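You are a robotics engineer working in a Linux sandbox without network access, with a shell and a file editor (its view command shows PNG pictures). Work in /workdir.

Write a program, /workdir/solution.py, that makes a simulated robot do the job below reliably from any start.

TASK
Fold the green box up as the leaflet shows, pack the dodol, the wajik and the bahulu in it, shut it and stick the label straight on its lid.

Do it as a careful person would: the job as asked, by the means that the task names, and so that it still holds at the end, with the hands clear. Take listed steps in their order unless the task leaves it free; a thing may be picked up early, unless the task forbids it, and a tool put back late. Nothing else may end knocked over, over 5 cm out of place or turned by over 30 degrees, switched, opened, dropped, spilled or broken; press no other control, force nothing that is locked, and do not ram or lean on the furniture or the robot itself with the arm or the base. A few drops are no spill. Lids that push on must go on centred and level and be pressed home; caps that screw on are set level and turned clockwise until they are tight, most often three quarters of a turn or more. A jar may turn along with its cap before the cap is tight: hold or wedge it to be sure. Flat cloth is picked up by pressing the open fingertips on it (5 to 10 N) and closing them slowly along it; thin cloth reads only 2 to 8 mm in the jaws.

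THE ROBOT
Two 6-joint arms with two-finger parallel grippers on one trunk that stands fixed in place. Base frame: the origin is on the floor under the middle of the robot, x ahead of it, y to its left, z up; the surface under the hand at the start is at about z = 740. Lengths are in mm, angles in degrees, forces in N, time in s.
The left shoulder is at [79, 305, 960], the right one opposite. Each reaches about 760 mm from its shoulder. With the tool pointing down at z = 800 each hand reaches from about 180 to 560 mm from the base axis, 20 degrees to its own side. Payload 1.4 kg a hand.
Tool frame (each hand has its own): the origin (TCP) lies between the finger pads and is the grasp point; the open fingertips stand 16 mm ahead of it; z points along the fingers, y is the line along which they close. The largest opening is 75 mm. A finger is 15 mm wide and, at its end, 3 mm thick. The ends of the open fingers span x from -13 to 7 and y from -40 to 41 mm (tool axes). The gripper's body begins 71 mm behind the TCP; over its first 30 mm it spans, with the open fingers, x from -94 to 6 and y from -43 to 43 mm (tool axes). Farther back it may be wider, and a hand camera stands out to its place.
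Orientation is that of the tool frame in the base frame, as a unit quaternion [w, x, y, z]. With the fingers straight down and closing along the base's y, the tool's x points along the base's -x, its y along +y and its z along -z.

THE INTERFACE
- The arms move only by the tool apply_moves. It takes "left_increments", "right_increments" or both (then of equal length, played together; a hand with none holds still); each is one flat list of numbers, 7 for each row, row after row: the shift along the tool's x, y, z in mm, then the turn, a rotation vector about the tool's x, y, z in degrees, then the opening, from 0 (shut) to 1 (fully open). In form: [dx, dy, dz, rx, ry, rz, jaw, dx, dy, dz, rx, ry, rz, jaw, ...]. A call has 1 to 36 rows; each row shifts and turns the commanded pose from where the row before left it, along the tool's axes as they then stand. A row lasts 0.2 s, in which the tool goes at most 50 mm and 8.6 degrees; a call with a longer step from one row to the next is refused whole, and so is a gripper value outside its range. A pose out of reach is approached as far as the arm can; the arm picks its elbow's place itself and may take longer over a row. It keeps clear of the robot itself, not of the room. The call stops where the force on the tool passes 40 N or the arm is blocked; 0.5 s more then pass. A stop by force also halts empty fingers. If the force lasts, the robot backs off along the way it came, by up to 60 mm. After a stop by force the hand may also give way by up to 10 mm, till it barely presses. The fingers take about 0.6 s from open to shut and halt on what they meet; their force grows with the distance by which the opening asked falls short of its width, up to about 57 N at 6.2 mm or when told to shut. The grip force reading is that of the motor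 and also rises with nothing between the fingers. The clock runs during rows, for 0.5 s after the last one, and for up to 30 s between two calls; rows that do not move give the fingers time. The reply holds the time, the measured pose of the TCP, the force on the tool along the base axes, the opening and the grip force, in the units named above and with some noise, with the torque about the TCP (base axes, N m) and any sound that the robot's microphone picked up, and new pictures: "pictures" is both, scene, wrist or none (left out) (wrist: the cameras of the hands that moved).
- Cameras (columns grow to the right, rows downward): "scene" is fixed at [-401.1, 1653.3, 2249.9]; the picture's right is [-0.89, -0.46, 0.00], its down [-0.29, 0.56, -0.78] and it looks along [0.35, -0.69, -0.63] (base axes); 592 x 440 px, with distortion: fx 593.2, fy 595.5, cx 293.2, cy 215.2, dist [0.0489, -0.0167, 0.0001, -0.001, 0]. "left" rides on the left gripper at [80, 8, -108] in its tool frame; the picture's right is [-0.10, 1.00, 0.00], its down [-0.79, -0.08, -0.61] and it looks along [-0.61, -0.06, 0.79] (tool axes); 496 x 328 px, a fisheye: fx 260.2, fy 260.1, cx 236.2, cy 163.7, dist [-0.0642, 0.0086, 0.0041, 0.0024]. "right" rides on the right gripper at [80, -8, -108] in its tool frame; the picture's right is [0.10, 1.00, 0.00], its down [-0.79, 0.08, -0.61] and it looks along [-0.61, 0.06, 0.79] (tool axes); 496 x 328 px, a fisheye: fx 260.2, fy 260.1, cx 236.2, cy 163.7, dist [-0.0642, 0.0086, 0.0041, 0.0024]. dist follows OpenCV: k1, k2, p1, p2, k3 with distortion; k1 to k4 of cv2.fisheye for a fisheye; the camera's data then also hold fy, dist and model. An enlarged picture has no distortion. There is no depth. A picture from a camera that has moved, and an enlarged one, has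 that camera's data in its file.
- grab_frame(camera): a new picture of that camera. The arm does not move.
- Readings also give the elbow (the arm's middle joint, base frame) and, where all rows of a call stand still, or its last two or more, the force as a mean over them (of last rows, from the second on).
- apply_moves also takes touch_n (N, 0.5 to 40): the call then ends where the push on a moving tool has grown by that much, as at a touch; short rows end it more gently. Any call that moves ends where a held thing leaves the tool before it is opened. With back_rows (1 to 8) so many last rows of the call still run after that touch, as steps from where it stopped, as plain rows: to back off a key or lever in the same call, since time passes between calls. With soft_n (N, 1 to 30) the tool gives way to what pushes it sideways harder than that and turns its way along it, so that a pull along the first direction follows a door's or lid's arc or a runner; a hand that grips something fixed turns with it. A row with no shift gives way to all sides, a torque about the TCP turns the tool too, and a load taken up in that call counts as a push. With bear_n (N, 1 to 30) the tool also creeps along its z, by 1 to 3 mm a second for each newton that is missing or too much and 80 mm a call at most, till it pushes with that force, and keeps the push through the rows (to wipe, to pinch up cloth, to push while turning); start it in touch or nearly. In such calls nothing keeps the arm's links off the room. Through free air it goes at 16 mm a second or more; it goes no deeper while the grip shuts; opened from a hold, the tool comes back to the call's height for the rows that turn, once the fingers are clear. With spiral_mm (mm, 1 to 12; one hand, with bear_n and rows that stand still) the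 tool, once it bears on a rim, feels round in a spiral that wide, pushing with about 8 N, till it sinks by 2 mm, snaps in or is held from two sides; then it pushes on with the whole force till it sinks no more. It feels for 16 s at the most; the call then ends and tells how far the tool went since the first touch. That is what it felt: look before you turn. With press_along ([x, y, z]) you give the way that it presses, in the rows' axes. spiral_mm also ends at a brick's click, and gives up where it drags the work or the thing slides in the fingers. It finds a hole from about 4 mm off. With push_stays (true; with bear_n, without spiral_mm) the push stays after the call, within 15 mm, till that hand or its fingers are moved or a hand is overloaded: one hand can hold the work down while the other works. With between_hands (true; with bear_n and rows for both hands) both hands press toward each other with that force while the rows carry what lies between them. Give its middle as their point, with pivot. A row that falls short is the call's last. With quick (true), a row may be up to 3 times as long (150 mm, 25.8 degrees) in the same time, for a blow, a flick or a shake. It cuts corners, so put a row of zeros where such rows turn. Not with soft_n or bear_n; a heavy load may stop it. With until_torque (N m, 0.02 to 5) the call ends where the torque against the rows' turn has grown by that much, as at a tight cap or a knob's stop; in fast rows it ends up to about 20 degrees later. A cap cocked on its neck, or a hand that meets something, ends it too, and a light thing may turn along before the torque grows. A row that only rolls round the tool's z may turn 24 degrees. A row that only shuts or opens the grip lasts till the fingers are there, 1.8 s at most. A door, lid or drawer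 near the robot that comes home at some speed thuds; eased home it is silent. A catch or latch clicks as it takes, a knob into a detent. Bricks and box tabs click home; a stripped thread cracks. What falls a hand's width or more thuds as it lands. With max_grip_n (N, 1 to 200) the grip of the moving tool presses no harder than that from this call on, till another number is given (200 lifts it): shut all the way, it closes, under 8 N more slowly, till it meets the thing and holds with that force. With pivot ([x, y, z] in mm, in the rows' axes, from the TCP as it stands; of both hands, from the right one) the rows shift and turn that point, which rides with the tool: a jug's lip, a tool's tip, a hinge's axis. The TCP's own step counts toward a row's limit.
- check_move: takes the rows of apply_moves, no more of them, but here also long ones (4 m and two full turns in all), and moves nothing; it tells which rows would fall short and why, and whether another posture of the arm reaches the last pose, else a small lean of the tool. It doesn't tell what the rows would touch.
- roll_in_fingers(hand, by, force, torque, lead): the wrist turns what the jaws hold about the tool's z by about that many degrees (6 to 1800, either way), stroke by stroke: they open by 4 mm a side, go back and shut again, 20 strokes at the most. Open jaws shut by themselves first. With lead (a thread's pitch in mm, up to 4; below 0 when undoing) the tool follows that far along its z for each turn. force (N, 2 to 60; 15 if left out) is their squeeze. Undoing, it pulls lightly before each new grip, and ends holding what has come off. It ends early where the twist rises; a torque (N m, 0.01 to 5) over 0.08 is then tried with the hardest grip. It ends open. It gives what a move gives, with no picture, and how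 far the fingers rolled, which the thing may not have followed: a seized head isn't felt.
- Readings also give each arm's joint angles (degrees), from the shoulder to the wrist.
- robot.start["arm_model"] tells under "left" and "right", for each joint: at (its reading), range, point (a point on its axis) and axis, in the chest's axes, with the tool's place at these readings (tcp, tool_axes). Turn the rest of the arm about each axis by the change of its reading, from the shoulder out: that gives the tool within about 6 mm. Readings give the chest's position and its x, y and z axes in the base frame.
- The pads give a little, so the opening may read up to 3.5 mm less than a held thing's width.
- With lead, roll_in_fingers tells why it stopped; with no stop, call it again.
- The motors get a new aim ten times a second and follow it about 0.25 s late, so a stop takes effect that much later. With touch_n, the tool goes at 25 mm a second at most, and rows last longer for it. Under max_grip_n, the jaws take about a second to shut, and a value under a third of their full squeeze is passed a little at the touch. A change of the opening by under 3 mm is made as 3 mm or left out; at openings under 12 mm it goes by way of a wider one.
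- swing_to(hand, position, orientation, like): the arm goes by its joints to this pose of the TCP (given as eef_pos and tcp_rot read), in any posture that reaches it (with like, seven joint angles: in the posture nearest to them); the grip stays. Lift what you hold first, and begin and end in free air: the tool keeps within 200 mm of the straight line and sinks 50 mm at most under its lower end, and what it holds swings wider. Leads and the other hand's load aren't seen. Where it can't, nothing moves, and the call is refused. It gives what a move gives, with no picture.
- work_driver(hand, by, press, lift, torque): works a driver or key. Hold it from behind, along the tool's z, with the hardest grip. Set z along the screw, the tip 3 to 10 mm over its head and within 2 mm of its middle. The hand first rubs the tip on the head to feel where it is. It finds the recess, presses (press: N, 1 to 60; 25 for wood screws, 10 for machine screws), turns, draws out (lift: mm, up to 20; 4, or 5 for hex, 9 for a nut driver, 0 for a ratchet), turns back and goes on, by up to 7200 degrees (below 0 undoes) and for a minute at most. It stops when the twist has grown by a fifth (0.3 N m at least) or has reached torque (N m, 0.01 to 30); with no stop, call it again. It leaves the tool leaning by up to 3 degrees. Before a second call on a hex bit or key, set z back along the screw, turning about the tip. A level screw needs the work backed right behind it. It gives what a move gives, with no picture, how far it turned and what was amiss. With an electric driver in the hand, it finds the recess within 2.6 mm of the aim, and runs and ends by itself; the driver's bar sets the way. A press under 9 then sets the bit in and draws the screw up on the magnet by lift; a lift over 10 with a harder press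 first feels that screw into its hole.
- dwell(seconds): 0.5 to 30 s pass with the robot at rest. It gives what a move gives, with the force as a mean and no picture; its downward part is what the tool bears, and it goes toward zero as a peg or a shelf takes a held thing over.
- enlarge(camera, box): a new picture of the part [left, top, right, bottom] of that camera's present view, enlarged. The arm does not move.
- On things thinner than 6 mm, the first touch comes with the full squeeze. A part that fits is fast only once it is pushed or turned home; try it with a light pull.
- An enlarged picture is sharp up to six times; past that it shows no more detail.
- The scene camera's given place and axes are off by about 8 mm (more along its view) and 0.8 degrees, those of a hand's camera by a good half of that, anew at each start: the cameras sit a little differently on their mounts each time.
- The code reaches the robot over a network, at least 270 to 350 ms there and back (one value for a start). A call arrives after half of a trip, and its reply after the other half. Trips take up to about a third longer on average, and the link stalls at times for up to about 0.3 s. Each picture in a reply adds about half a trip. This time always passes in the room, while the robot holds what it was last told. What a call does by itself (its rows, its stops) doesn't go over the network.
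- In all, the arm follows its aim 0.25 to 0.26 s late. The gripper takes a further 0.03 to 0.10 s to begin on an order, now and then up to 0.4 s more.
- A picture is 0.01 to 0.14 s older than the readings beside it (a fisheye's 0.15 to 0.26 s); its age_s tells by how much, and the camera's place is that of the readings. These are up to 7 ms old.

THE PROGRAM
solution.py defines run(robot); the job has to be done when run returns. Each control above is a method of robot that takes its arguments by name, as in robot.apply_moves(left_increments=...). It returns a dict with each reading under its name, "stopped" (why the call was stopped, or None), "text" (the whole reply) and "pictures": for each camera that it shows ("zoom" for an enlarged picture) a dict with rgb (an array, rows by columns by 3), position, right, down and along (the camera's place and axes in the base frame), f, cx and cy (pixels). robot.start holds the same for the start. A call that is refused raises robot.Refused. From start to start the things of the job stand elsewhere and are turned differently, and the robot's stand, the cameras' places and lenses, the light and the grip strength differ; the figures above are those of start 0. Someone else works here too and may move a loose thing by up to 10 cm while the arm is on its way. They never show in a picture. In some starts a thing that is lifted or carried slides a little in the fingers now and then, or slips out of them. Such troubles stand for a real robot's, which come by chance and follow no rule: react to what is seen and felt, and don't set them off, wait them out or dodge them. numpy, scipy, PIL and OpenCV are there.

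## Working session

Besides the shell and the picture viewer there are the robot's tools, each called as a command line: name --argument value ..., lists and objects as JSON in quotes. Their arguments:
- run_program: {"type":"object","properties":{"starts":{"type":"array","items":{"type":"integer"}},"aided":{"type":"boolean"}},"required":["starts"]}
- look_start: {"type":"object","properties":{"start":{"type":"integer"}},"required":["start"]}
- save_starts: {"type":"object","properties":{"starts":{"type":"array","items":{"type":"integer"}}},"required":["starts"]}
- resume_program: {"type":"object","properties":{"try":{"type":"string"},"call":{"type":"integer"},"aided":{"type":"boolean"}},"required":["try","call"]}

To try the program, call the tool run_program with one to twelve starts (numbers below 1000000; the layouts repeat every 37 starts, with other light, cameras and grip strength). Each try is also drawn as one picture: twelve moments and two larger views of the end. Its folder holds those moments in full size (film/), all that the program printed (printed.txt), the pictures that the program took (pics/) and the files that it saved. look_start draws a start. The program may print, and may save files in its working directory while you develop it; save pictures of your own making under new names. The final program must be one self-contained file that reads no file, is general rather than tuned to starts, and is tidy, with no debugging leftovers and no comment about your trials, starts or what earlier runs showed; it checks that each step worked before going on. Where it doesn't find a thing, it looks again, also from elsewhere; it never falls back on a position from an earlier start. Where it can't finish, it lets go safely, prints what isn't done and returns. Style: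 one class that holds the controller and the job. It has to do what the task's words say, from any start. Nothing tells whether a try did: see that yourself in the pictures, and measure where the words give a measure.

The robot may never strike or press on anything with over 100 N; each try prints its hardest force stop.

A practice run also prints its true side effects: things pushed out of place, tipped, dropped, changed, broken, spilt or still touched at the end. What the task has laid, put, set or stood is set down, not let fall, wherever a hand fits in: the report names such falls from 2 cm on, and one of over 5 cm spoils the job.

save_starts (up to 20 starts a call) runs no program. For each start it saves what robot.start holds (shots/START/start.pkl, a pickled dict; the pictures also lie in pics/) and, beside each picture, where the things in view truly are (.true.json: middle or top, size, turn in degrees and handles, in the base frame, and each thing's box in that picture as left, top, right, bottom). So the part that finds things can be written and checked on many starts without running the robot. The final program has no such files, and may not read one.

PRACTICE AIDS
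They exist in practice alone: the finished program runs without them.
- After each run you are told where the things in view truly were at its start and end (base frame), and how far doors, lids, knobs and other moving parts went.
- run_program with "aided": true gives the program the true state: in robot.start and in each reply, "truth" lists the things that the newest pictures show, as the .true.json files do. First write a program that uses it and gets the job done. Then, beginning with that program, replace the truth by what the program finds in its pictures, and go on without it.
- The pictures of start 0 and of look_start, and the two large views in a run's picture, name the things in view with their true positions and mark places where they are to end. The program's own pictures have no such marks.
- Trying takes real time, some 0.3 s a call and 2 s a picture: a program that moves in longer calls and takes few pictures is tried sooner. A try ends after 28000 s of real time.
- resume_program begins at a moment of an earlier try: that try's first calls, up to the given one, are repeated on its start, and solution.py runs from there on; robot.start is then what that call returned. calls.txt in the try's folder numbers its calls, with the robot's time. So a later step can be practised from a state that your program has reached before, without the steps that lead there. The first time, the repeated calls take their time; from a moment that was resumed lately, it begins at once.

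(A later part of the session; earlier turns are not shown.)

```bash
cd /workdir; cat src/20_vision.py
```

```text
    # ---------------------------------------------------------------- the box's shape

    def build_blank(self):
        """The panels, and points along their cut edges and creases."""
        table = dict(MIDDLE_PANELS)
        for h in HANDS:
            for name, (parent, crease, outline) in SIDE_PANELS.items():
                table[f"{h} {name}"] = (f"{h} {parent}" if parent in SIDE_PANELS else parent, -SIDE[h] * X, crease,
                                        (np.array(outline) * (-SIDE[h], 1))[::-SIDE[h]])
        floor = np.array([(-1, -1), (1, -1), (1, 1), (-1, 1)]) * (FLOOR_X, FLOOR_Y)
        self.panels = {"floor": SimpleNamespace(parent=None, outline=floor, line=["floor"])}
        for name, (parent, way, crease, outline) in table.items():
            self.panels[name] = SimpleNamespace(
                parent=parent, way=way, hinge=way * crease + Z * HALF_CARD, axis=np.cross(way, Z),
                outline=np.array(outline, float), line=self.panels[parent].line + [name])
        names = list(self.panels)
        lines = [("floor", "floor", (np.array(SLOT) * (sx, sy))[::sx * sy]) for sx in (1, -1) for sy in (1, -1)]
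        for name, panel in self.panels.items():
            hull = cv2.convexHull(panel.outline.astype(np.float32))[:, 0]
            panel.normals = unit(np.roll(hull, -1, 0) - hull) @ [[0, -1], [1, 0]]
            panel.limits = dot(panel.normals, hull)
            panel.length = norm(panel.outline[0] - panel.outline[-1])
            if panel.parent:
                lines += [(name, name, panel.outline[[-1, 0]]), (panel.parent, name, panel.outline[[0, -1]])]
            if panel.parent and name not in ("back", "lid"):
                lines.append((name, "floor", panel.outline))
        rows = []
        for name, crease, line in lines:
            points, ways = dotted(line, 5.0)
            for point, way in zip(points, ways):
                inside = [p for p in self.panels.values() if p.parent == name and crease == "floor"
                          and abs(point @ p.way[:2] - p.hinge @ p.way) < 2.5]
                if not inside or name == "floor":
                    rows.append((*point, way[1], -way[0], names.index(name), names.index(crease)))
        rows = np.array(rows)
        self.edges = SimpleNamespace(points=np.c_[rows[:, :2], np.full(len(rows), HALF_CARD)],
                                     normals=np.c_[rows[:, 2:4], np.zeros(len(rows))],
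                                     panel=rows[:, 4].astype(int), crease=rows[:, 5].astype(int))
        self.moved_by = np.array([[other in panel.line[1:] for other in names] for panel in self.panels.values()])

    def folded(self, angles=None):
        """Each panel's motion from the flat blank to its place at these crease angles."""
        angles = {**self.angles, **(angles or {})}
        poses = {"floor": np.eye(4)}
        for name, panel in list(self.panels.items())[1:]:
            poses[name] = poses[panel.parent] @ swing(panel.hinge, panel.axis, angles[name])
        return poses

    @property
    def box(self):
        return planar(*self.box_places[-1])

    def hidden(self, eye, points, poses, balls):
        """Which points (box frame) the box itself or an arm hides from the eye."""
        sights = points - eye
        length = norm(sights)
        out = np.zeros(len(points), bool)
        for panel, place in zip(self.panels.values(), poses):
            start, ways = carry(inv(place), eye), sights @ place[:3, :3]
            t = (HALF_CARD - start[2]) / np.where(abs(ways[:, 2]) < 1e-6, 1e-6, ways[:, 2])
            hits = start[:2] + ways[:, :2] * t[:, None]
            out |= (t > 0) & ((1 - t) * length > 1.5) & (hits @ panel.normals.T < panel.limits + 0.5).all(1)
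        centres, radii = balls[0] - eye, balls[1]
        far = norm(centres)
        along = (sights / length[:, None]) @ centres.T
        near = far ** 2 - along ** 2 < (radii + 1.5 + 0.02 * far) ** 2
        return out | (near & (along > 0) & (along < length[:, None] + radii) & (far > 40)).any(1)

    def edge_points(self, eye, angles):
        """The edges of the faces that are turned toward the eye, in the box frame."""
        poses = np.array(list(self.folded(angles).values()))
        e, own = self.edges, poses[self.edges.panel]
        middle = (own[:, :3, :3] @ e.points[..., None])[..., 0] + own[:, :3, 3]
        outward, up = (own[:, :3, :3] @ e.normals[..., None])[..., 0], own[:, :3, 2]
        facing = dot(unit(eye - middle), up)
        fold = np.array([{**self.angles, **angles}[name] for name in self.panels])[e.crease]
        side = np.sign(facing)
        mitre = np.clip(-side * np.tan(np.radians(fold) / 2), -2, 0.6)
        points = middle + HALF_CARD * (up * side[:, None] + outward * mitre[:, None])
        usable = (abs(facing) > 0.15) & ((e.crease == 0) | (fold > 25))
        return points, outward, up, usable, poses

    # ---------------------------------------------------------------- seeing the box

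    def shoot(self, h):
        """A new view of a hand's camera. The things that it shows are noted."""
        self.reply = {**self.reply, **self.robot.grab_frame(camera=h)}
        view = self.prepare(h, self.reply["pictures"][h])
        view.found = {} if self.arms[h].white is None else self.notice(view)
        return view

    def prepare(self, h, camera):
        """A picture with what the fitting needs: where the arms are in it, and the part that they leave free."""
        rgb = cv2.GaussianBlur(camera["rgb"].astype(np.float32), (0, 0), 0.6)
        view = SimpleNamespace(hand=h, camera=camera, rgb=rgb, green=rgb[..., 1] - rgb[..., 0], light=rgb.mean(2),
                               q=self.joints(h), free=np.ones(rgb.shape[:2], np.uint8))
        view.balls = carry(inv(self.eye(view)), np.vstack([self.true_balls(k, self.joints(k), self.width(k)) for k in HANDS]))
        for centre, radius, pixel in zip(view.balls, np.tile(self.radii, 2), project(camera, view.balls)):
            if norm(centre) > 40 and centre[2] > 0:
                size = camera["f"] * np.arcsin(min(0.99, (radius + 3) / norm(centre))) + 3
                cv2.circle(view.free, tuple(pixel.astype(int)), int(size), 0, -1)
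        return view

    def eye(self, view, learnt=None):
        """The true pose of the camera that took a view."""
        a = self.arms[view.hand]
        learnt = a.learnt if learnt is None else learnt
        return self.true_pose(a, view.q, learnt) @ a.mount @ motion(learnt[12:18])

    def find_edges(self, view, eye, angles, reach):
        """Looks across each visible edge of the model for the edge in the picture."""
        points, outward, up, usable, poses = self.edge_points(eye[:3, 3], angles)
        local = inv(eye)
        pixels = project(view.camera, carry(local, points))
        height, width = view.light.shape
        usable &= (abs(pixels - (width / 2, height / 2)) < (width / 2 - 4, height / 2 - 4)).all(1)
        usable &= unit(carry(local, points))[:, 2] > 0.55
        index = np.flatnonzero(usable)
        index = index[~self.hidden(eye[:3, 3], points[index], poses, (carry(eye, view.balls), np.tile(self.radii, 2)))]
        points, outward, pixels = points[index], outward[index], pixels[index]
        across = unit(project(view.camera, carry(local, points + np.cross(up[index], outward))) - pixels)[:, ::-1] * (1, -1)
        across *= np.sign(dot(project(view.camera, carry(local, points + outward)) - pixels, across))[:, None]
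        offsets = np.arange(-reach - 3.5, reach + 3.6, 0.5)
        line = pixels[:, None] + across[:, None] * offsets[:, None]
        green, light = sample(view.green, line), sample(view.light, line)
        inside, beyond = green[:, :-10], green[:, 10:]
        is_green = inside > 0.17 * light[:, :-10] + 3
        colour = (green[:, 3:-7] - green[:, 7:-3]) / np.maximum(inside, 8)
        shade = abs(light[:, 3:-7] - light[:, 7:-3]) / (light[:, :-10] + light[:, 10:] + 10) * 2
        on_green = (beyond > 0.17 * light[:, 10:] + 3) & (np.minimum(green[:, 7:-3], green[:, 8:-2]) > 0.15 * light[:, 7:-3])
        found, strength = peak(is_green * np.where(on_green, np.minimum(shade * 1.5, shade * 0.3 + 0.2), colour),
                               offsets[5:-5], reach)
        return SimpleNamespace(index=index, points=points, across=across, target=pixels + across * found[:, None],
                               off=found, strength=strength, poses=poses)

    def fit_box(self, view, eye, guess, spread, reaches):
        """Fits the camera's pose (box frame) and the creases to a view.

        spread: how far the box (shift, yaw) and the camera (turn, shift) may be off.
        """
        names, free = list(self.panels), self.unsure
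        columns = [names.index(name) for name in free]
        prior = np.r_[spread[0], spread[0], spread[1], [spread[2]] * 3, [spread[3]] * 3, list(free.values())] ** -2.0
        x, start = np.zeros(len(prior)), eye

        def state():
            return (inv(planar(*x[:3], 0)) @ start @ motion(x[3:9]),
                    {name: guess.get(name, self.angles[name]) + d for name, d in zip(free, x[9:])})

        for reach in reaches:
            eye, angles = state()
            e = self.find_edges(view, eye, angles, reach)
            good = e.strength > 0.14
            index, points, across, off = e.index[good], e.points[good], e.across[good], e.off[good]
            local = carry(inv(eye), points)
            slope = np.stack([dot(project(view.camera, local + d * 0.1) - project(view.camera, local), across) * 10
                              for d in np.eye(3)], -1)
            in_box = slope @ eye[:3, :3].T
            parts = [in_box[:, :2], np.radians(np.cross(points, in_box)[:, 2:]),
                     -np.radians(np.cross(local, slope)), -slope]
            for name, column in zip(free, columns):
                panel, place = self.panels[name], e.poses[column]
                parts.append((np.radians(np.cross(points - carry(place, panel.hinge), in_box) @ (place[:3, :3] @ panel.axis))
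                              * self.moved_by[self.edges.panel[index], column])[:, None])
            jacobian, change = np.hstack(parts), np.zeros(len(x))
            trust = np.clip(e.strength[good] / 0.5, 0.25, 1) ** 2 * np.where(self.edges.crease[index] > 0, 0.3, 1)
            for scale in (reach, reach / 2, reach / 3, reach / 4, reach / 4):
                weight = trust / (1 + ((off - jacobian @ change) / scale) ** 2) ** 2 / max(1, reach / 2) ** 2
                normal, pull = jacobian.T @ (jacobian * weight[:, None]), jacobian.T @ (weight * off)
                change = np.linalg.solve(normal + np.diag(prior), pull - prior * x)
            x = x + change
        eye, angles = state()
        normal, pull = normal[3:, 3:], pull[3:] - normal[3:] @ change
        creases = np.linalg.inv(normal[6:, 6:] + np.diag(prior[9:]))
        hit = np.zeros(len(e.index), bool)
        hit[good] = abs(off - jacobian @ change) < 1.3
        doubt = np.diag(np.linalg.inv(jacobian.T @ (jacobian * weight[:, None]) + np.diag(prior))) ** 0.5
        return SimpleNamespace(
            eye=eye, angles=angles, moved=x[:3], doubt=dict(zip(free, doubt[9:])), place_doubt=doubt[:3],
            hits=hit.sum(), share=hit.mean() if len(hit) else 0.0, score=hit.sum() - 0.7 * (~hit).sum(), edges=e, hit=hit,
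            seen={name: hit[(self.edges.panel[e.index] == k) & (self.edges.crease[e.index] == 0)] for k, name in enumerate(names)},
            normal=normal[:6, :6] - normal[:6, 6:] @ creases @ normal[6:, :6],
            pull=pull[:6] - normal[:6, 6:] @ creases @ (pull[6:] - prior[9:] * x[9:]))

    def scan(self, view, fit, name):
        """Tries a crease at all its angles, and fits the box anew with the best one."""
        def score(angle):
            e = self.find_edges(view, fit.eye, {**fit.angles, name: angle}, 3)
            return (1.7 * (e.strength > 0.14) * np.exp(-(e.off / 2.2) ** 2) - 0.7).sum()

        best = max(range(-75 if name == "lid" else -45, 115, 3), key=score)
        new = self.fit_box(view, fit.eye, {**fit.angles, name: best}, (3, 1, 0.5, 2), (4, 3, 2, 2))
        return new if new.score > fit.score + 8 and new.seen[name].sum() > max(9, 0.6 * len(new.seen[name])) else fit

    # ---------------------------------------------------------------- learning the arms

    def fit_mount(self, view):
        """Finds how the camera sits on the open hand, from the fingers' outline."""
        h = view.hand
        a = self.arms[h]
        points, ways = (np.vstack(v) * (1, SIDE[h], 1) for v in zip(*(dotted(np.array(line, float), 2.5)
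                                                                     for line in GRIPPER_OUTLINE)))
        image = view.rgb[..., 1]
        dark = np.median(image[-38:-13, 170:330])
        x, prior = np.zeros(6), ARM_SPREAD[12:18] ** -2.0

        def pixels(x, ahead=0.0):
            return project(view.camera, carry(inv(a.mount @ motion(x)), points + ways * ahead))

        for reach in (24, 18, 12, 8, 4, 2, 2):
            here = pixels(x)
            across = unit(pixels(x, 0.2) - here)[:, ::-1] * (SIDE[h], -SIDE[h])
            offsets = np.arange(-reach - 4, reach + 4.1, 0.5)
            line = sample(image, here[:, None] + across[:, None] * offsets[:, None])
            off, strength = peak((line[:, 8:-4] - line[:, 4:-8]) * (line[:, :-12] < dark * 1.6)
                                 * (line[:, 12:] > 1.35 * line[:, :-12]), offsets[6:-6], reach)
            jacobian = np.stack([dot(pixels(x + d * 0.01) - here, across) * 100 for d in np.eye(6)], -1)
            change = np.zeros(6)
            for scale in (reach, reach / 2, reach / 4, reach / 4):
                weight = (strength > 12) / (1 + ((off - jacobian @ change) / scale) ** 2) ** 2 / max(1, reach / 2) ** 2
                normal = jacobian.T @ (jacobian * weight[:, None]) + np.diag(prior)
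                change = np.linalg.solve(normal, jacobian.T @ (weight * off) - prior * x)
            x = x + change
        if (weight > 0.5).mean() < 0.55:
            return False
        a.mean[12:18] = a.learnt[12:18] = x
        a.weight[12:18, 12:18] = np.linalg.inv(np.linalg.inv(normal) + np.diag([0.05] * 3 + [0.3] * 3) ** 2)
        return True

    def look_errors(self, looks):
        """How far the model is off at some looks of one hand, its slopes, and the unknowns that these belong to."""
        h, size = looks[0].hand, len(ARM_MEAN)
        many = SimpleNamespace(hand=h, **{k: np.array([getattr(look, k) for look in looks])
                                          for k in ("q", "eye", "place")})
        places = np.array(self.box_places)[many.place]

        def error(d):
            return six(inv(planar(*(places + d[size:]).T) @ many.eye) @ self.eye(many, self.arms[h].learnt + d[:size]))

        off = error(np.zeros(size + 3))
        slopes = np.stack([(error(d * 0.01) - off) * 100 for d in np.eye(size + 3)], -1)
        return off, slopes, [np.r_[np.arange(size) + HANDS.index(h) * size, 2 * size + 3 * k + np.arange(3)]
                             for k in many.place]

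    def remember(self, view, fit):
        """Keeps what a fit tells about the camera's pose over the box, and learns from it."""
        soften = np.linalg.inv(np.eye(6) + fit.normal * LOOK_NOISE ** 2)
        look = SimpleNamespace(hand=view.hand, q=view.q, eye=fit.eye, place=len(self.box_places) - 1,
                               normal=soften @ fit.normal, pull=soften @ fit.pull)
        if self.looks and not self.touched:
            off, slope, index = (v[0] for v in self.look_errors([look]))
            noise = np.linalg.inv(look.normal + 1e-4 * np.eye(6))
            off = off - noise @ look.pull
            self.touched = off @ np.linalg.solve(slope @ self.doubt[np.ix_(index, index)] @ slope.T + noise, off) > 60
        if self.touched:
            place = self.eye(view) @ inv(fit.eye)
            self.box_places.append(np.r_[place[:2, 3], heading(place)])
            look.place, self.touched = look.place + 1, False
        self.looks.append(look)
        self.adjust()

    def adjust(self, rounds=2):
        """Finds the arms' errors and the box's places that agree best with all the looks."""
        size = len(ARM_MEAN)
        for _ in range(rounds):
            normal = np.diag(np.r_[np.zeros(2 * size), np.full(3 * len(self.box_places), 1e-3)])
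            pull = np.zeros(len(normal))
            for i, (h, a) in enumerate(self.arms.items()):
                own = np.arange(size) + i * size
                normal[np.ix_(own, own)] += a.weight
                pull[own] -= a.weight @ (a.learnt - a.mean)
                looks = [look for look in self.looks if look.hand == h]
                for look, off, slope, index in zip(looks, *self.look_errors(looks)) if looks else ():
                    force = look.pull - look.normal @ off
                    look.misfit = force @ np.linalg.solve(look.normal + 1e-3 * np.eye(6), force)
                    trust = 1 / (1 + look.misfit / 40) if len(looks) > 4 else 1
                    normal[np.ix_(index, index)] += trust * slope.T @ look.normal @ slope
                    pull[index] += trust * slope.T @ force
            change = np.linalg.solve(normal, pull)
            for i, a in enumerate(self.arms.values()):
                a.learnt = a.learnt + change[i * size:(i + 1) * size]
            self.box_places = list(self.box_places + change[2 * size:].reshape(-1, 3))
        self.doubt = np.linalg.inv(normal)
        for a in self.arms.values():
            a.goal = self.true_pose(a, a.q, a.learnt)

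    def look(self, h, view=None, guesses=({},)):
        """Looks at the box and updates its place and its creases. Returns the fit if the box was seen."""
        view, fits = view or self.shoot(h), []
        known = sum(look.hand == h for look in self.looks) > 4
        fine, wide = (6, 4, 3, 2, 2), (20, 16, 12, 8, 5, 3, 2, 2)

        def starts():
            if known:
                yield self.box, (3, 1, 0.5, 2), fine if len(guesses) == 1 else wide[2:]
            if self.box_places:
                yield self.box, (15, 4, 0.7, 3) if known else (20, 5, 4, 20), wide
            if not any(fit.share > 0.6 for fit in fits):
                for place in self.spot_box(view):
                    yield place, (20, 6, 0.7, 3) if known else (25, 6, 4, 20), wide

        for place, spread, reaches in starts():
            fits += [self.fit_box(view, inv(place) @ self.eye(view), guess, spread, reaches) for guess in guesses]
            if self.box_places and max(fit.share for fit in fits) > 0.7:
                break
        fit = max(fits, key=lambda fit: fit.score, default=None)
        for name, doubt in self.unsure.items() if fit and known else ():
            if doubt > 2 and "top" not in name and fit.seen[name].sum() < 0.5 * len(fit.seen[name]) - 2:
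                fit = self.scan(view, fit, name)
        if fit is None or fit.hits < 50 or fit.share < 0.45:
            return None
        for name, doubt in fit.doubt.items():
            self.angles[name], self.unsure[name] = fit.angles[name], min(self.unsure[name], max(1.5 * doubt, 1.0))
        self.remember(view, fit)
        return fit

    def vantages(self, h, target, far=(190, 290), count=500, tilt=32, high=0.27):
        """Free poses in which a hand's camera looks down on a point, and how far the arm has to go for each."""
        a = self.arms[h]
        turns = (spin(self.random.uniform(-tilt, tilt, (count, 3)) * (1, 1, 0), 1.0)
                 @ spin(Z, self.random.uniform(-180, 180, count)) @ spin(Y, 180))
        goals = placed(turns, target, carry(a.mount, unit((0, -high, 1)) * self.random.uniform(*far, (count, 1))))
        q, spare = self.motor_angles(h, goals)
        goals, q = goals[spare > 5], q[spare > 5]
        body = self.body(h, q, OPEN)
        good = np.minimum(self.room(body), self.gap(body[:, 1], self.box_slabs())) > 14
        good &= goals[:, 2, 3] > TABLE + 45
        return goals[good], norm((q[good] - a.q) * (2, 2, 1.5, 1, 1, 0.7))

    def in_sight(self, h, goal, points, poses):
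        """Which points (box frame) the camera of an open hand would see from a pose."""
        eye = inv(self.box) @ goal @ self.arms[h].mount
        local = carry(inv(eye), points)
        seen = (abs(project(self.robot.start["pictures"][h], local) - (248, 150)) < (230, 140)).all(1) & (local[:, 2] > 0)
        hand = self.hand_balls(h, inv(self.box) @ goal, OPEN), self.radii[:len(self.hand)]
        seen[seen] = ~self.hidden(eye[:3, 3], points[seen], poses, hand)
        return seen

    def insight(self, h, goal, names):
        """How well a hand's camera would see, from a pose, the worst of some creases and the box as a whole."""
        eye = inv(self.box) @ goal @ self.arms[h].mount
        points, outward, up, usable, poses = self.edge_points(eye[:3, 3], {})
        usable[usable] = self.in_sight(h, goal, points[usable], poses)
        ways = points - eye[:3, 3]
        across = unit(np.cross(np.cross(up, outward), ways)) / norm(ways)[:, None]
        seen = [usable.sum() / 130]
        for name in names:
            k, panel = list(self.panels).index(name), self.panels[name]
            moves = np.cross(poses[k, :3, :3] @ panel.axis, points - carry(poses[k], panel.hinge))
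            seen.append(norm(dot(moves, across) * usable * self.moved_by[self.edges.panel, k]) / 0.6)
        return min(*seen, 1.2)

    def inspect(self, h, after, disturbed=(), mishaps=()):
        """Finds out how the creases stand that a step should have brought to these angles."""
        after = {name: angle for name, angle in after.items() if name in self.panels}
        before = {name: self.angles[name] for name in after}
        guesses = [{name: before[name] + (after[name] - before[name]) * t for name in after} for t in (1, 0, 0.55, 1.25)]
        guesses[2:] = mishaps or guesses[2:]
        self.angles.update(after)
        self.unsure.update({name: max(self.unsure[name], 2.5) for name in self.unsure if abs(self.angles[name]) > 8})
        names = [name for name in after if "top" not in name]
        self.unsure.update({**dict.fromkeys(disturbed, 7.0), **dict.fromkeys(after, 3.0), **dict.fromkeys(names, 12.0)})
        middle = np.mean([carry(self.folded()[name], [*self.panels[name].outline.mean(0), 0]) for name in ["floor", *names]], 0)
        for attempt in range(6):
            hand = h if attempt % 3 < 2 else OTHER[h]
            if attempt or self.insight(hand, self.arms[hand].goal, names) < 0.7:
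                goals, far = self.vantages(hand, carry(self.box, middle))
                near = np.argsort(far + (far < 35 * bool(attempt)) * 500)[:30]
                if not len(near):
                    continue
                best = max(near, key=lambda k: self.insight(hand, goals[k], names) - far[k] / 400 + self.random.uniform(0, 0.1))
                with suppress(Snag):
                    self.reach(hand, goals[best], OPEN)
            fit = self.look(hand, guesses=guesses if after else ({},))
            if fit and all(fit.doubt[name] < 4 + 5 * ("inner" in name) and fit.seen[name].sum() >= 0.4 * len(fit.seen[name]) for name in names):
                return True
            self.unsure.update(dict.fromkeys(names, 12.0))
        return False

    def calibrate(self, h, count):
        """Looks at the flat blank from postures that differ widely. Returns the views."""
        a, n, views = self.arms[h], 3000, []
        tips = np.c_[self.random.uniform(220, 470, n), self.box[1, 3] + self.random.uniform(-240, 240, n),
                     TABLE + self.random.uniform(95, 190, n)]
        goals = pose(spin(np.c_[self.random.uniform(-42, 42, (n, 2)), np.zeros(n)], 1.0)
                     @ spin(Z, self.random.uniform(-180, 180, n)) @ spin(Y, 180.0), tips)
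        q, spare = self.motor_angles(h, goals)
        goals, q = goals[spare > 8], q[spare > 8]
        local = carry(inv(goals @ a.mount) @ self.box, self.edges.points[::6])
        pixels = project(self.robot.start["pictures"][h], local)
        good = (((pixels > 10) & (pixels < (485, 230))).all(-1) & (local[..., 2] > 0)).mean(-1) > 0.55
        body = self.body(h, q[good], OPEN)
        good[good] = np.minimum(self.room(body), self.apart(body, self.stance(OTHER[h]))) > 25
        goals, q = goals[good], q[good] * (2, 2, 1.5, 1, 1, 0.5)
        chosen = [norm(q - q.mean(0)).argmax()]
        while len(chosen) < min(count, len(q)):
            chosen.append(norm(q[:, None] - q[chosen]).min(1).argmax())
        while chosen:
            nearest = min(chosen, key=lambda k: norm(q[k] - a.q * (2, 2, 1.5, 1, 1, 0.5)))
            chosen.remove(nearest)
            with suppress(Snag):
                self.travel(h, goals[nearest], OPEN)
                views.append(self.shoot(h))
                self.look(h, views[-1])
        return views

    def spot_box(self, view):
        """Poses at which the box, as it is folded, covers the green of a view."""
        red, green, blue = np.moveaxis(view.rgb, -1, 0)
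        evidence = np.where((green > 1.25 * red + 4) & (green > 1.08 * blue + 3), 1.0, -1.0) * view.free
        grid = np.stack(choices(np.arange(-225, 230, 25.0), np.arange(-105, 280, 25.0), [HALF_CARD]), -1)
        points = np.vstack([carry(fold, grid[(grid[:, :2] @ panel.normals.T < panel.limits).all(1)])
                            for panel, fold in zip(self.panels.values(), self.folded().values())])
        known = len(self.looks) > 8
        middle, spread = (self.box_places[-1], np.array([130, 130, 35])) if known else ((380, 0, 0), np.array([250, 330, 180]))
        places = middle + spread * self.random.uniform(-1, 1, (3000 if known else 9000, 3))
        for size in (24, 16, 10, 6, 4):
            local = carry(inv(self.eye(view)) @ planar(*places.T), points)
            pixels = project(view.camera, local).astype(np.float32)
            scores = (cv2.remap(evidence, pixels[..., 0], pixels[..., 1], cv2.INTER_NEAREST) * (local[..., 2] > 0)).sum(1)
            best = []
            while len(best) < 4 and scores.max() > 15:
                best.append(places[scores.argmax()])
                scores[norm(wrap((places - best[-1]) * (0.25, 0.25, 1))) < 18] = 0
            if not best:
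                return []
            places = np.vstack([best, np.repeat(best, 250, 0) + self.random.normal(0, size, (250 * len(best), 3)) * (1, 1, 0.4)])
        return [planar(*place) for place in best]
```

```bash
cd /workdir; cat ex/dev.py ex/x2.py ex/res.py; cat dry.py; cat dr.sh mk.sh st.sh
```

```text
import os, pickle, re, time, traceback
np.set_printoptions(precision=1, suppress=True, linewidth=220)
START = int(re.findall(r'start(\d+)', os.getcwd() + 'start0')[0])
OUT = open('out.txt', 'w', buffering=1)
def short(k): return ''.join(w[0] for w in k.split()) if ' ' in k else k
def say(*a): __import__('builtins').print(*a, file=OUT)
class Spy:
    def __init__(s, robot):
        s.r, s.start, s.n, s.truth, s.Refused = robot, robot.start, 0, {}, robot.Refused
        s.note(robot.start)
    def note(s, r):
        s.fresh = {t['name']: t for t in r.get('truth', [])}; s.truth.update(s.fresh)
        for k, v in r.items():
            if ('sound' in k or 'heard' in k or 'micro' in k): say('   SOUND', k, v)
            if 'out of reach' in k: say('   STOPPED', k, v)
        for l in r.get('text', '').split('\n'):
            if re.search('click|thud|sound|hear|microph|crack', l): say('   TEXT', l[:200])
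        if r.get('stopped'): say('   STOPPED', r['stopped'])
        return r
    def __getattr__(s, k):
        f = getattr(s.r, k)
        def g(**kw): s.n += 1; return s.note(f(**kw))
        return g
class Dev(Packer):
    def __init__(s, robot):
        s.views = []; super().__init__(Spy(robot))
    def now(s, n): return s.robot.truth.get('green box ' + {'front': 'front wall', 'back': 'back wall', 'tuck': 'tuck flap'}.get(n, n.replace('inner', 'inner wall').replace('outer', 'outer wall').replace('top', 'wall top').replace('wing', 'lid wing')), {}).get('now', 0.0)
    def cheat(s):
        for n in list(s.panels)[1:]: s.angles[n] = s.now(n)
    def state(s, tag, *hs):
        o = f"[{s.robot.n}] {tag} t={s.reply['t']}"
        B = s.box
        for h in hs:
            M = s.where(h); o += f" | {h[0]} tip{carry(inv(B), M[:3, 3])} err{(M[:3, 3] - s.arms[h].goal[:3, 3]) @ B[:3, :3]} F{s.reply[h + '_wrist_force'] @ B[:3, :3]} w{s.width(h)}"
        tr = s.robot.fresh.values()
        say(o, *[f"B{t['centre'][0]:.0f},{t['centre'][1]:.0f},{t['centre'][2]:.0f},{t['yaw']:.0f},{t['tilt']}" for t in tr if t['name'] == 'green box'],
            *[''.join(w[0] for w in t['name'].split()[2:]) + '=%.1f' % t['now'] for t in sorted(tr, key=lambda t: t['name']) if 'now' in t and abs(t['now']) > .5])
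    def look(s, h, view=None, guesses=({},)):
        view = view or s.shoot(h); t = time.time(); n = len(s.box_places)
        a0, u0, b0 = dict(s.angles), dict(s.unsure), s.box_places[-1:]; f = super().look(h, view, guesses)
        s.views.append(dict(h=h, n=s.robot.n, reply={k: v for k, v in s.reply.items() if k not in ('pictures', 'text')}, camera=view.camera, q=view.q, truth=dict(s.robot.truth), angles=a0, unsure=u0, guesses=guesses, learnt={k: s.arms[k].learnt for k in HANDS}, box=b0, balls=view.balls, fit=f and dict(eye=f.eye, normal=f.normal, pull=f.pull), place=len(s.box_places) - 1))
        say(f"  look {h} [{s.robot.n}]", 'NONE' if f is None else f"hits {f.hits} {f.share:.2f} misfit {s.looks[-1].misfit:.0f} place {s.box_places[-1]} {'NEW' * (len(s.box_places) > n)} " + ' '.join(f'{short(k)}={v:.0f}({s.now(k):.0f})~{f.doubt[k]:.1f}' for k, v in f.angles.items() if abs(v - s.now(k)) > 3 or k in guesses[0]), f'{time.time() - t:.1f}s')
        return f
    def dump(s):
        pickle.dump(dict(views=s.views, start={k: v for k, v in s.robot.start.items()}, learnt={h: s.arms[h].learnt for h in HANDS}), open('log.pkl', 'wb'))
def run(robot):
    p = Dev(robot)
    try: experiment(p)
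    except Exception: say(traceback.format_exc())
    p.dump()
def _begin(s, job):
    g = job.step.goals[job.index, 0]
    say(f"=== {job.step.title} by {job.hand} t={s.reply['t']} cost {job.cost:.0f} along {g[:3, 2] * 10} box {s.box_places[-1]}", 'to %s' % np.r_[job.way[-1, :2, 3], heading(job.way[-1])] if hasattr(job, 'way') else ''); Packer.begin(s, job)
def _play(s, job, phase, scale=1.0, **o):
    Packer.play(s, job, phase, scale, **o); s.state(f'{phase} x{scale:.2f}', job.hand, *([job.holder.hand] if job.holder else []))
Dev.begin, Dev.play = _begin, _play
def _recover(s, e): say('SNAG', e); Packer.recover(s, e)
Dev.recover = _recover
def print(*a): pass
import glob
def _begin(s, job):
    c = vars(s).setdefault('count', {}); key = job.step.title
    if key.split()[0] in ('roll', 'raise', 'shut', 'lid', 'back'): c[key] = c.get(key, 0) + 1
    g = job.step.goals[job.index, 0]
    say(f"=== {job.step.title} by {job.hand} t={s.reply['t']} cost {job.cost:.0f} along {g[:3, 2] * 10} box {s.box_places[-1]}", 'to %s' % np.r_[job.way[-1, :2, 3], heading(job.way[-1])] if hasattr(job, 'way') else ''); Packer.begin(s, job)
def _play(s, job, phase, **o):
    Packer.play(s, job, phase, **o); s.state(phase, job.hand, *([job.holder.hand] if job.holding else []))
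    if re.search(SNAP, job.step.title + ':' + phase): zoom(s, s.where(job.hand)[:3, 3], job.step.title + ':' + phase)
def zoom(s, point, tag='', half=46):
    if SIM(s): return
    c = s.robot.start['pictures']['scene']; u, v = np.clip(project(c, carry(inv(camera_pose(c)), point)), 50, (540, 390))
    r = s.robot.enlarge(camera='scene', box=[int(u - half), int(v - half * .75), int(u + half), int(v + half * .75)])
    im = cv2.resize(r['pictures']['zoom']['rgb'][..., ::-1], (400, 300), interpolation=cv2.INTER_AREA); cv2.putText(im, f'{s.robot.n} {tag}', (4, 14), 0, .45, (0, 255, 255), 1); cv2.imwrite(f'z{s.robot.n:04d}.png', im)
Dev.begin, Dev.play = _begin, _play
SNAP = '^(roll|raise|lid back|back wall|peel|lay|shut|push .* ear).*:(over|down|squeeze|leave|on|pinch|off|tuck|home|lift)'
def _recover(s, e): say('SNAG', e); Packer.recover(s, e)
Dev.recover = _recover
def print(*a): pass
def SIM(p): return 'err' in vars(p.robot.r)
def _fit_mount(p, view):
    if not SIM(p): return Packer.fit_mount(p, view)
    h = view.hand; a = p.arms[h]
    a.mean[12:18] = a.learnt[12:18] = p.robot.r.err[h][12:18] + p.random.normal(0, 1, 6) * np.repeat((.08, .5), 3); a.weight[12:18, 12:18] = np.diag(np.repeat((.1, .6), 3) ** -2.)
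Dev.fit_mount = _fit_mount
def true_pose_of(p, name, z=TABLE):
    t = p.robot.truth[name]; return vars(p).get('offset', np.eye(4)) @ planar(*t['centre'][:2], t['yaw'], z)
def report_things(p):
    for name, (far, place) in [*p.things.items(), *((k, (0, p.box @ v)) for k, v in p.packed.items())]:
        key = {'feeder': 'label feeder'}.get(name, name)
        if key in p.robot.truth:
            d = inv(true_pose_of(p, key)) @ place; say(f'   thing {name} far {far:.0f} at {place[:2, 3]} {heading(place):.0f} off {d[:2, 3]} {wrap(2 * heading(d)) / 2:.1f}')
def start_up(p):
    p.get_bearings(); t = p.robot.truth['green box']; p.offset = p.box @ inv(planar(*t['centre'][:2], t['yaw']))
    say('edge', p.table_edge, 'offset', p.offset[:2, 3], heading(p.offset), 't', p.reply['t']); report_things(p)
def checkpoint(p, k):
    if SIM(p):
        v, p.views = p.views, []; log = p.robot.r.__dict__.pop('log', None)
        pickle.dump((p.__dict__ | dict(robot=None), p.robot.r, p.robot.n), open(f'ck{k}.pkl', 'wb')); p.views = v; p.robot.r.log = log
    else: pickle.dump((p.__dict__ | dict(robot=None, views=[]), p.robot.start, p.robot.truth, p.robot.n), open(f'ck{k}_call{p.robot.n}.pkl', 'wb')); p.dump()
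def true_place(s):
    M = true_pose_of(s, 'green box'); return np.r_[M[:2, 3], heading(M)]
def _inspect(s, h, after, *more):
    ok = Packer.inspect(s, h, after, *more); off = wrap(s.box_places[-1] - true_place(s))
    bad = {n: (round(s.angles[n]), round(s.now(n))) for n in list(s.panels)[1:] if 'top' not in n and abs(s.flap_angle(n) - s.now(n) - (s.now(n.replace('inner', 'top')) if 'inner' in n else 0)) > 9}
    if norm(off * (1, 1, 3)) > 12: bad['place'] = off
    if bad or not ok: say('   INSPECT', ok, bad)
    if bad: s.cheat(); s.unsure = dict.fromkeys(s.unsure, 2.); s.box_places.append(true_place(s)); s.adjust(); s.touched = True; s.look(h)
    return ok
Dev.inspect = _inspect
def _persist(s, lack, one_try, tries):
    def f():
        s.k = vars(s).get('k', 0) + 1; checkpoint(s, s.k); say(f'steps {s.k} {lack}')
        if s.reply['t'] > LIMIT or s.k > STEPS or max([0, *vars(s).get('count', {}).values()]) > REPEAT: raise Over
        try: return one_try()
        except (Snag, Over): raise
        except Exception: say(traceback.format_exc()); s.errors = vars(s).get('errors', 0) + 1; raise Snag('error') if s.errors < 3 else Over
    Packer.persist(s, lack, f, tries)
Dev.persist = _persist
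def stages(p):
    p.persist('fold', p.fold_tray, 75); say('TRAY DONE')
    for name in SWEETS: p.persist(name, lambda: p.pack(name), 12); report_things(p)
    p.persist('shut', p.shut_lid, 20); p.persist('label', p.stick_label, 5); say('ALL DONE')
def experiment(p, first=0):
    if not first: start_up(p); checkpoint(p, 0)
    try: stages(p)
    except (Over, Snag) as e: say('END', repr(e))
    p.state('end')
LIMIT, STEPS, REPEAT = 1900, 99, 3
def resumed(robot, path):
    state, start, truth, n = pickle.load(open(path, 'rb'))
    p = Dev.__new__(Dev); p.__dict__.update(state); p.robot = Spy(robot); p.robot.start, p.robot.n = start, n; p.robot.truth = {**truth, **p.robot.truth}
    return p
import glob, pickle, sys, time, os, json, re, traceback
os.environ['OPENBLAS_NUM_THREADS']='1'
exec(''.join(open(f).read() for f in sorted(glob.glob('/workdir/src/[0-8]*.py'))))
np.set_printoptions(precision=0, suppress=True, linewidth=200)
EDGE={9:144,22:224,21:189,8:193,19:223}
class Dry(Packer):
    """Kinematics only."""
    def send(s, orders, **o): s.clock += .2*max(map(len,orders.values()))+.9
    def wait(s, t): s.clock += t
    def joints(s, h): return s.arms[h].q if hasattr(s.arms[h],'q') else Packer.joints(s,h)
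    def width(s, h): return 46 if s.arms[h].load else max(s.arms[h].jaw, 2)
    def settle(s,*a,**k): s.clock += 1.5
    def adjust(s): pass
    def shoot(s, h): s.clock += .6; return SimpleNamespace(hand=h,q=s.arms[h].q,found={k:v[1] for k,v in s.things.items()})
    def look(s,*a,**k): return None
    def slipped(s,*a): return 0*Z
    def seek(s, name): s.clock += 5; return
    def seek_label(s): s.clock += 5
    def await_jaws(s, h): s.clock += 1
    def view_inside(s): s.clock += 5
    def persist(s, lack, f, n):
        if 'dodol' in lack or 'not shut' in lack: pickle.dump(s.__dict__|dict(get_bearings=None), open(f'/workdir/sim/out/dry{s.n}_{lack.split()[1]}.pkl','wb'))
        if lack.split()[1] == STOP: raise Snag('stop')
        if s.skip and s.skip not in lack: return
        s.skip=None; Packer.persist(s, lack, f, n)
    def label_on_lid(s, m): return shift(m) if s.log[-1].startswith('lay') else None
    def begin(s, job):
        t=job.step.title
        s.log.append('>%d,%d,%d'%tuple(np.r_[job.way[-1,:2,3],heading(job.way[-1])]) if hasattr(job,'way') else re.sub(r' from.*','',t).replace('left ','l').replace('right ','r').replace('lever ','L').replace('fold ','F').replace('push ','P').replace(' the ','').replace(' ','').replace('wing','w').replace('inner','i').replace('front','f').replace('back','b').replace('ear','e').replace('tuck','t'))
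        Packer.begin(s, job); s.ok=True
    def nudge(s, job):
        Packer.nudge(s, job); s.log.append('nudge')
    def recover(s, e): s.log.append('!'+str(e).split()[-1]); s.ok=False; Packer.recover(s,e)
    def inspect(s, h, after, *more):
        s.clock += 3
        if s.ok:
            s.angles.update(after)
            if any('outer' in k and v>85 for k,v in after.items()): s.angles.update({k:90 for k in s.angles if 'ear' in k and k.split()[0] in list(after)[0]},front=88,back=88)
            if len(s.log)>1 and s.log[-1]=='makeroom':
                for k,v in s.packed.items(): s.packed[k]=planar(np.sign(v[0,3])*54,3,0,3)
            if 'ear' not in s.log[-1] and s.log[-1][0] in '>F': s.box_places.append(s.box_places[-1]+s.random.normal(0,1,3)*(6,6,2))
        s.ok=False
def load(n, seed=0):
    st=pickle.load(open(f'/workdir/shots/{n}/start.pkl','rb')); p=Dry(SimpleNamespace(start=st)); p.log=[]; p.clock=95; p.ok=False; p.random=np.random.default_rng(seed)
    T={t['name']:t for f in glob.glob(f'/workdir/shots/{n}/pics/*.true.json') for t in json.load(open(f))['things']}
    p.box_places=[np.r_[T['green box']['centre'][:2],T['green box']['yaw']]]
    for i,k in enumerate(SWEETS): t=T.get(k,dict(centre=[300+110*i,480],yaw=40*i)); p.note(k,planar(*t['centre'][:2],t['yaw']))
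    t=T.get('label',dict(centre=[400,-380],yaw=-90)); L=planar(*t['centre'][:2],t['yaw']); p.note('label',L@shift(0,0,75)); p.note('feeder',L@shift(0,44,0))
    floor=carry(p.box,np.c_[p.panels['floor'].outline,np.zeros(4)])[:,0].min()
    p.table_edge=EDGE.get(n,min(floor-25,260,min(v[1][0,3] for v in p.things.values())-60))
    p.note_leaflet()
    p.get_bearings=lambda:None; p.T=T; p.n=n; p.skip=None
    return p
def again(n, stage):
    p=Dry.__new__(Dry); p.__dict__.update(pickle.load(open(f'/workdir/sim/out/dry{n}_{stage}.pkl','rb'))); p.get_bearings=lambda:None; p.skip=stage; p.log=[]; p.clock=0; p.note_leaflet(); return p
FROM, STOP = (sys.argv[2:]+['-','-'])[:2]
def print(*a, **k): p.log.append(' '.join(map(str,a))) if 'again' not in a[0] else 0
if __name__=='__main__':
  for n in eval(sys.argv[1]):
    p=load(n%37,n) if FROM=='-' else again(n,FROM); t=time.time(); b=p.box_places[0]
    try: p.work()
    except Exception: p.log.append(traceback.format_exc()[-400:])
    sys.stdout.write(f"{n} {b} edge {p.table_edge:.0f} | {len(p.log)} steps {sum(x[0]=='>' for x in p.log)} slides {p.clock:.0f}s cpu {time.time()-t:.0f} | {re.sub(r'(( [^ ]+){1,4}?)\1{2,}',r'\1 ...',' '+' '.join(p.log))}\n"); sys.stdout.flush()
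#!/bin/bash
# dr.sh "starts" from stop
cd /workdir; python3 -c "print(*$1,sep='\n')" | xargs -P2 -I{} python3 dry.py "[{}]" $2 $3 > v/dry.txt 2>&1; sort -n v/dry.txt
#!/bin/bash
# mk.sh [experiment]: builds solution.py
cd /workdir
if [ -z "$1" ]; then cat src/*.py > solution.py; elif [ $1 = x2 ]; then cat src/[0-8]*.py ex/dev.py ex/x2.py ex/res.py > solution.py; else cat src/[0-8]*.py ex/dev.py ex/x2.py ex/res.py ex/$1.py > solution.py; fi
python3 -m pyflakes solution.py 2>/dev/null; python3 -c "import ast;ast.parse(open('solution.py').read())"
#!/bin/bash
# st.sh start steps: a short stand-in run of solution.py
cd /workdir; cp solution.py /tmp/keep.py; echo "STEPS = ${2:-3}" >> solution.py; timeout 400 python3 sim/go.py $1; cp /tmp/keep.py solution.py
grep -v '  look' sim/out/run_start$1/out.txt | cut -c1-150 | tail -${3:-6}
```

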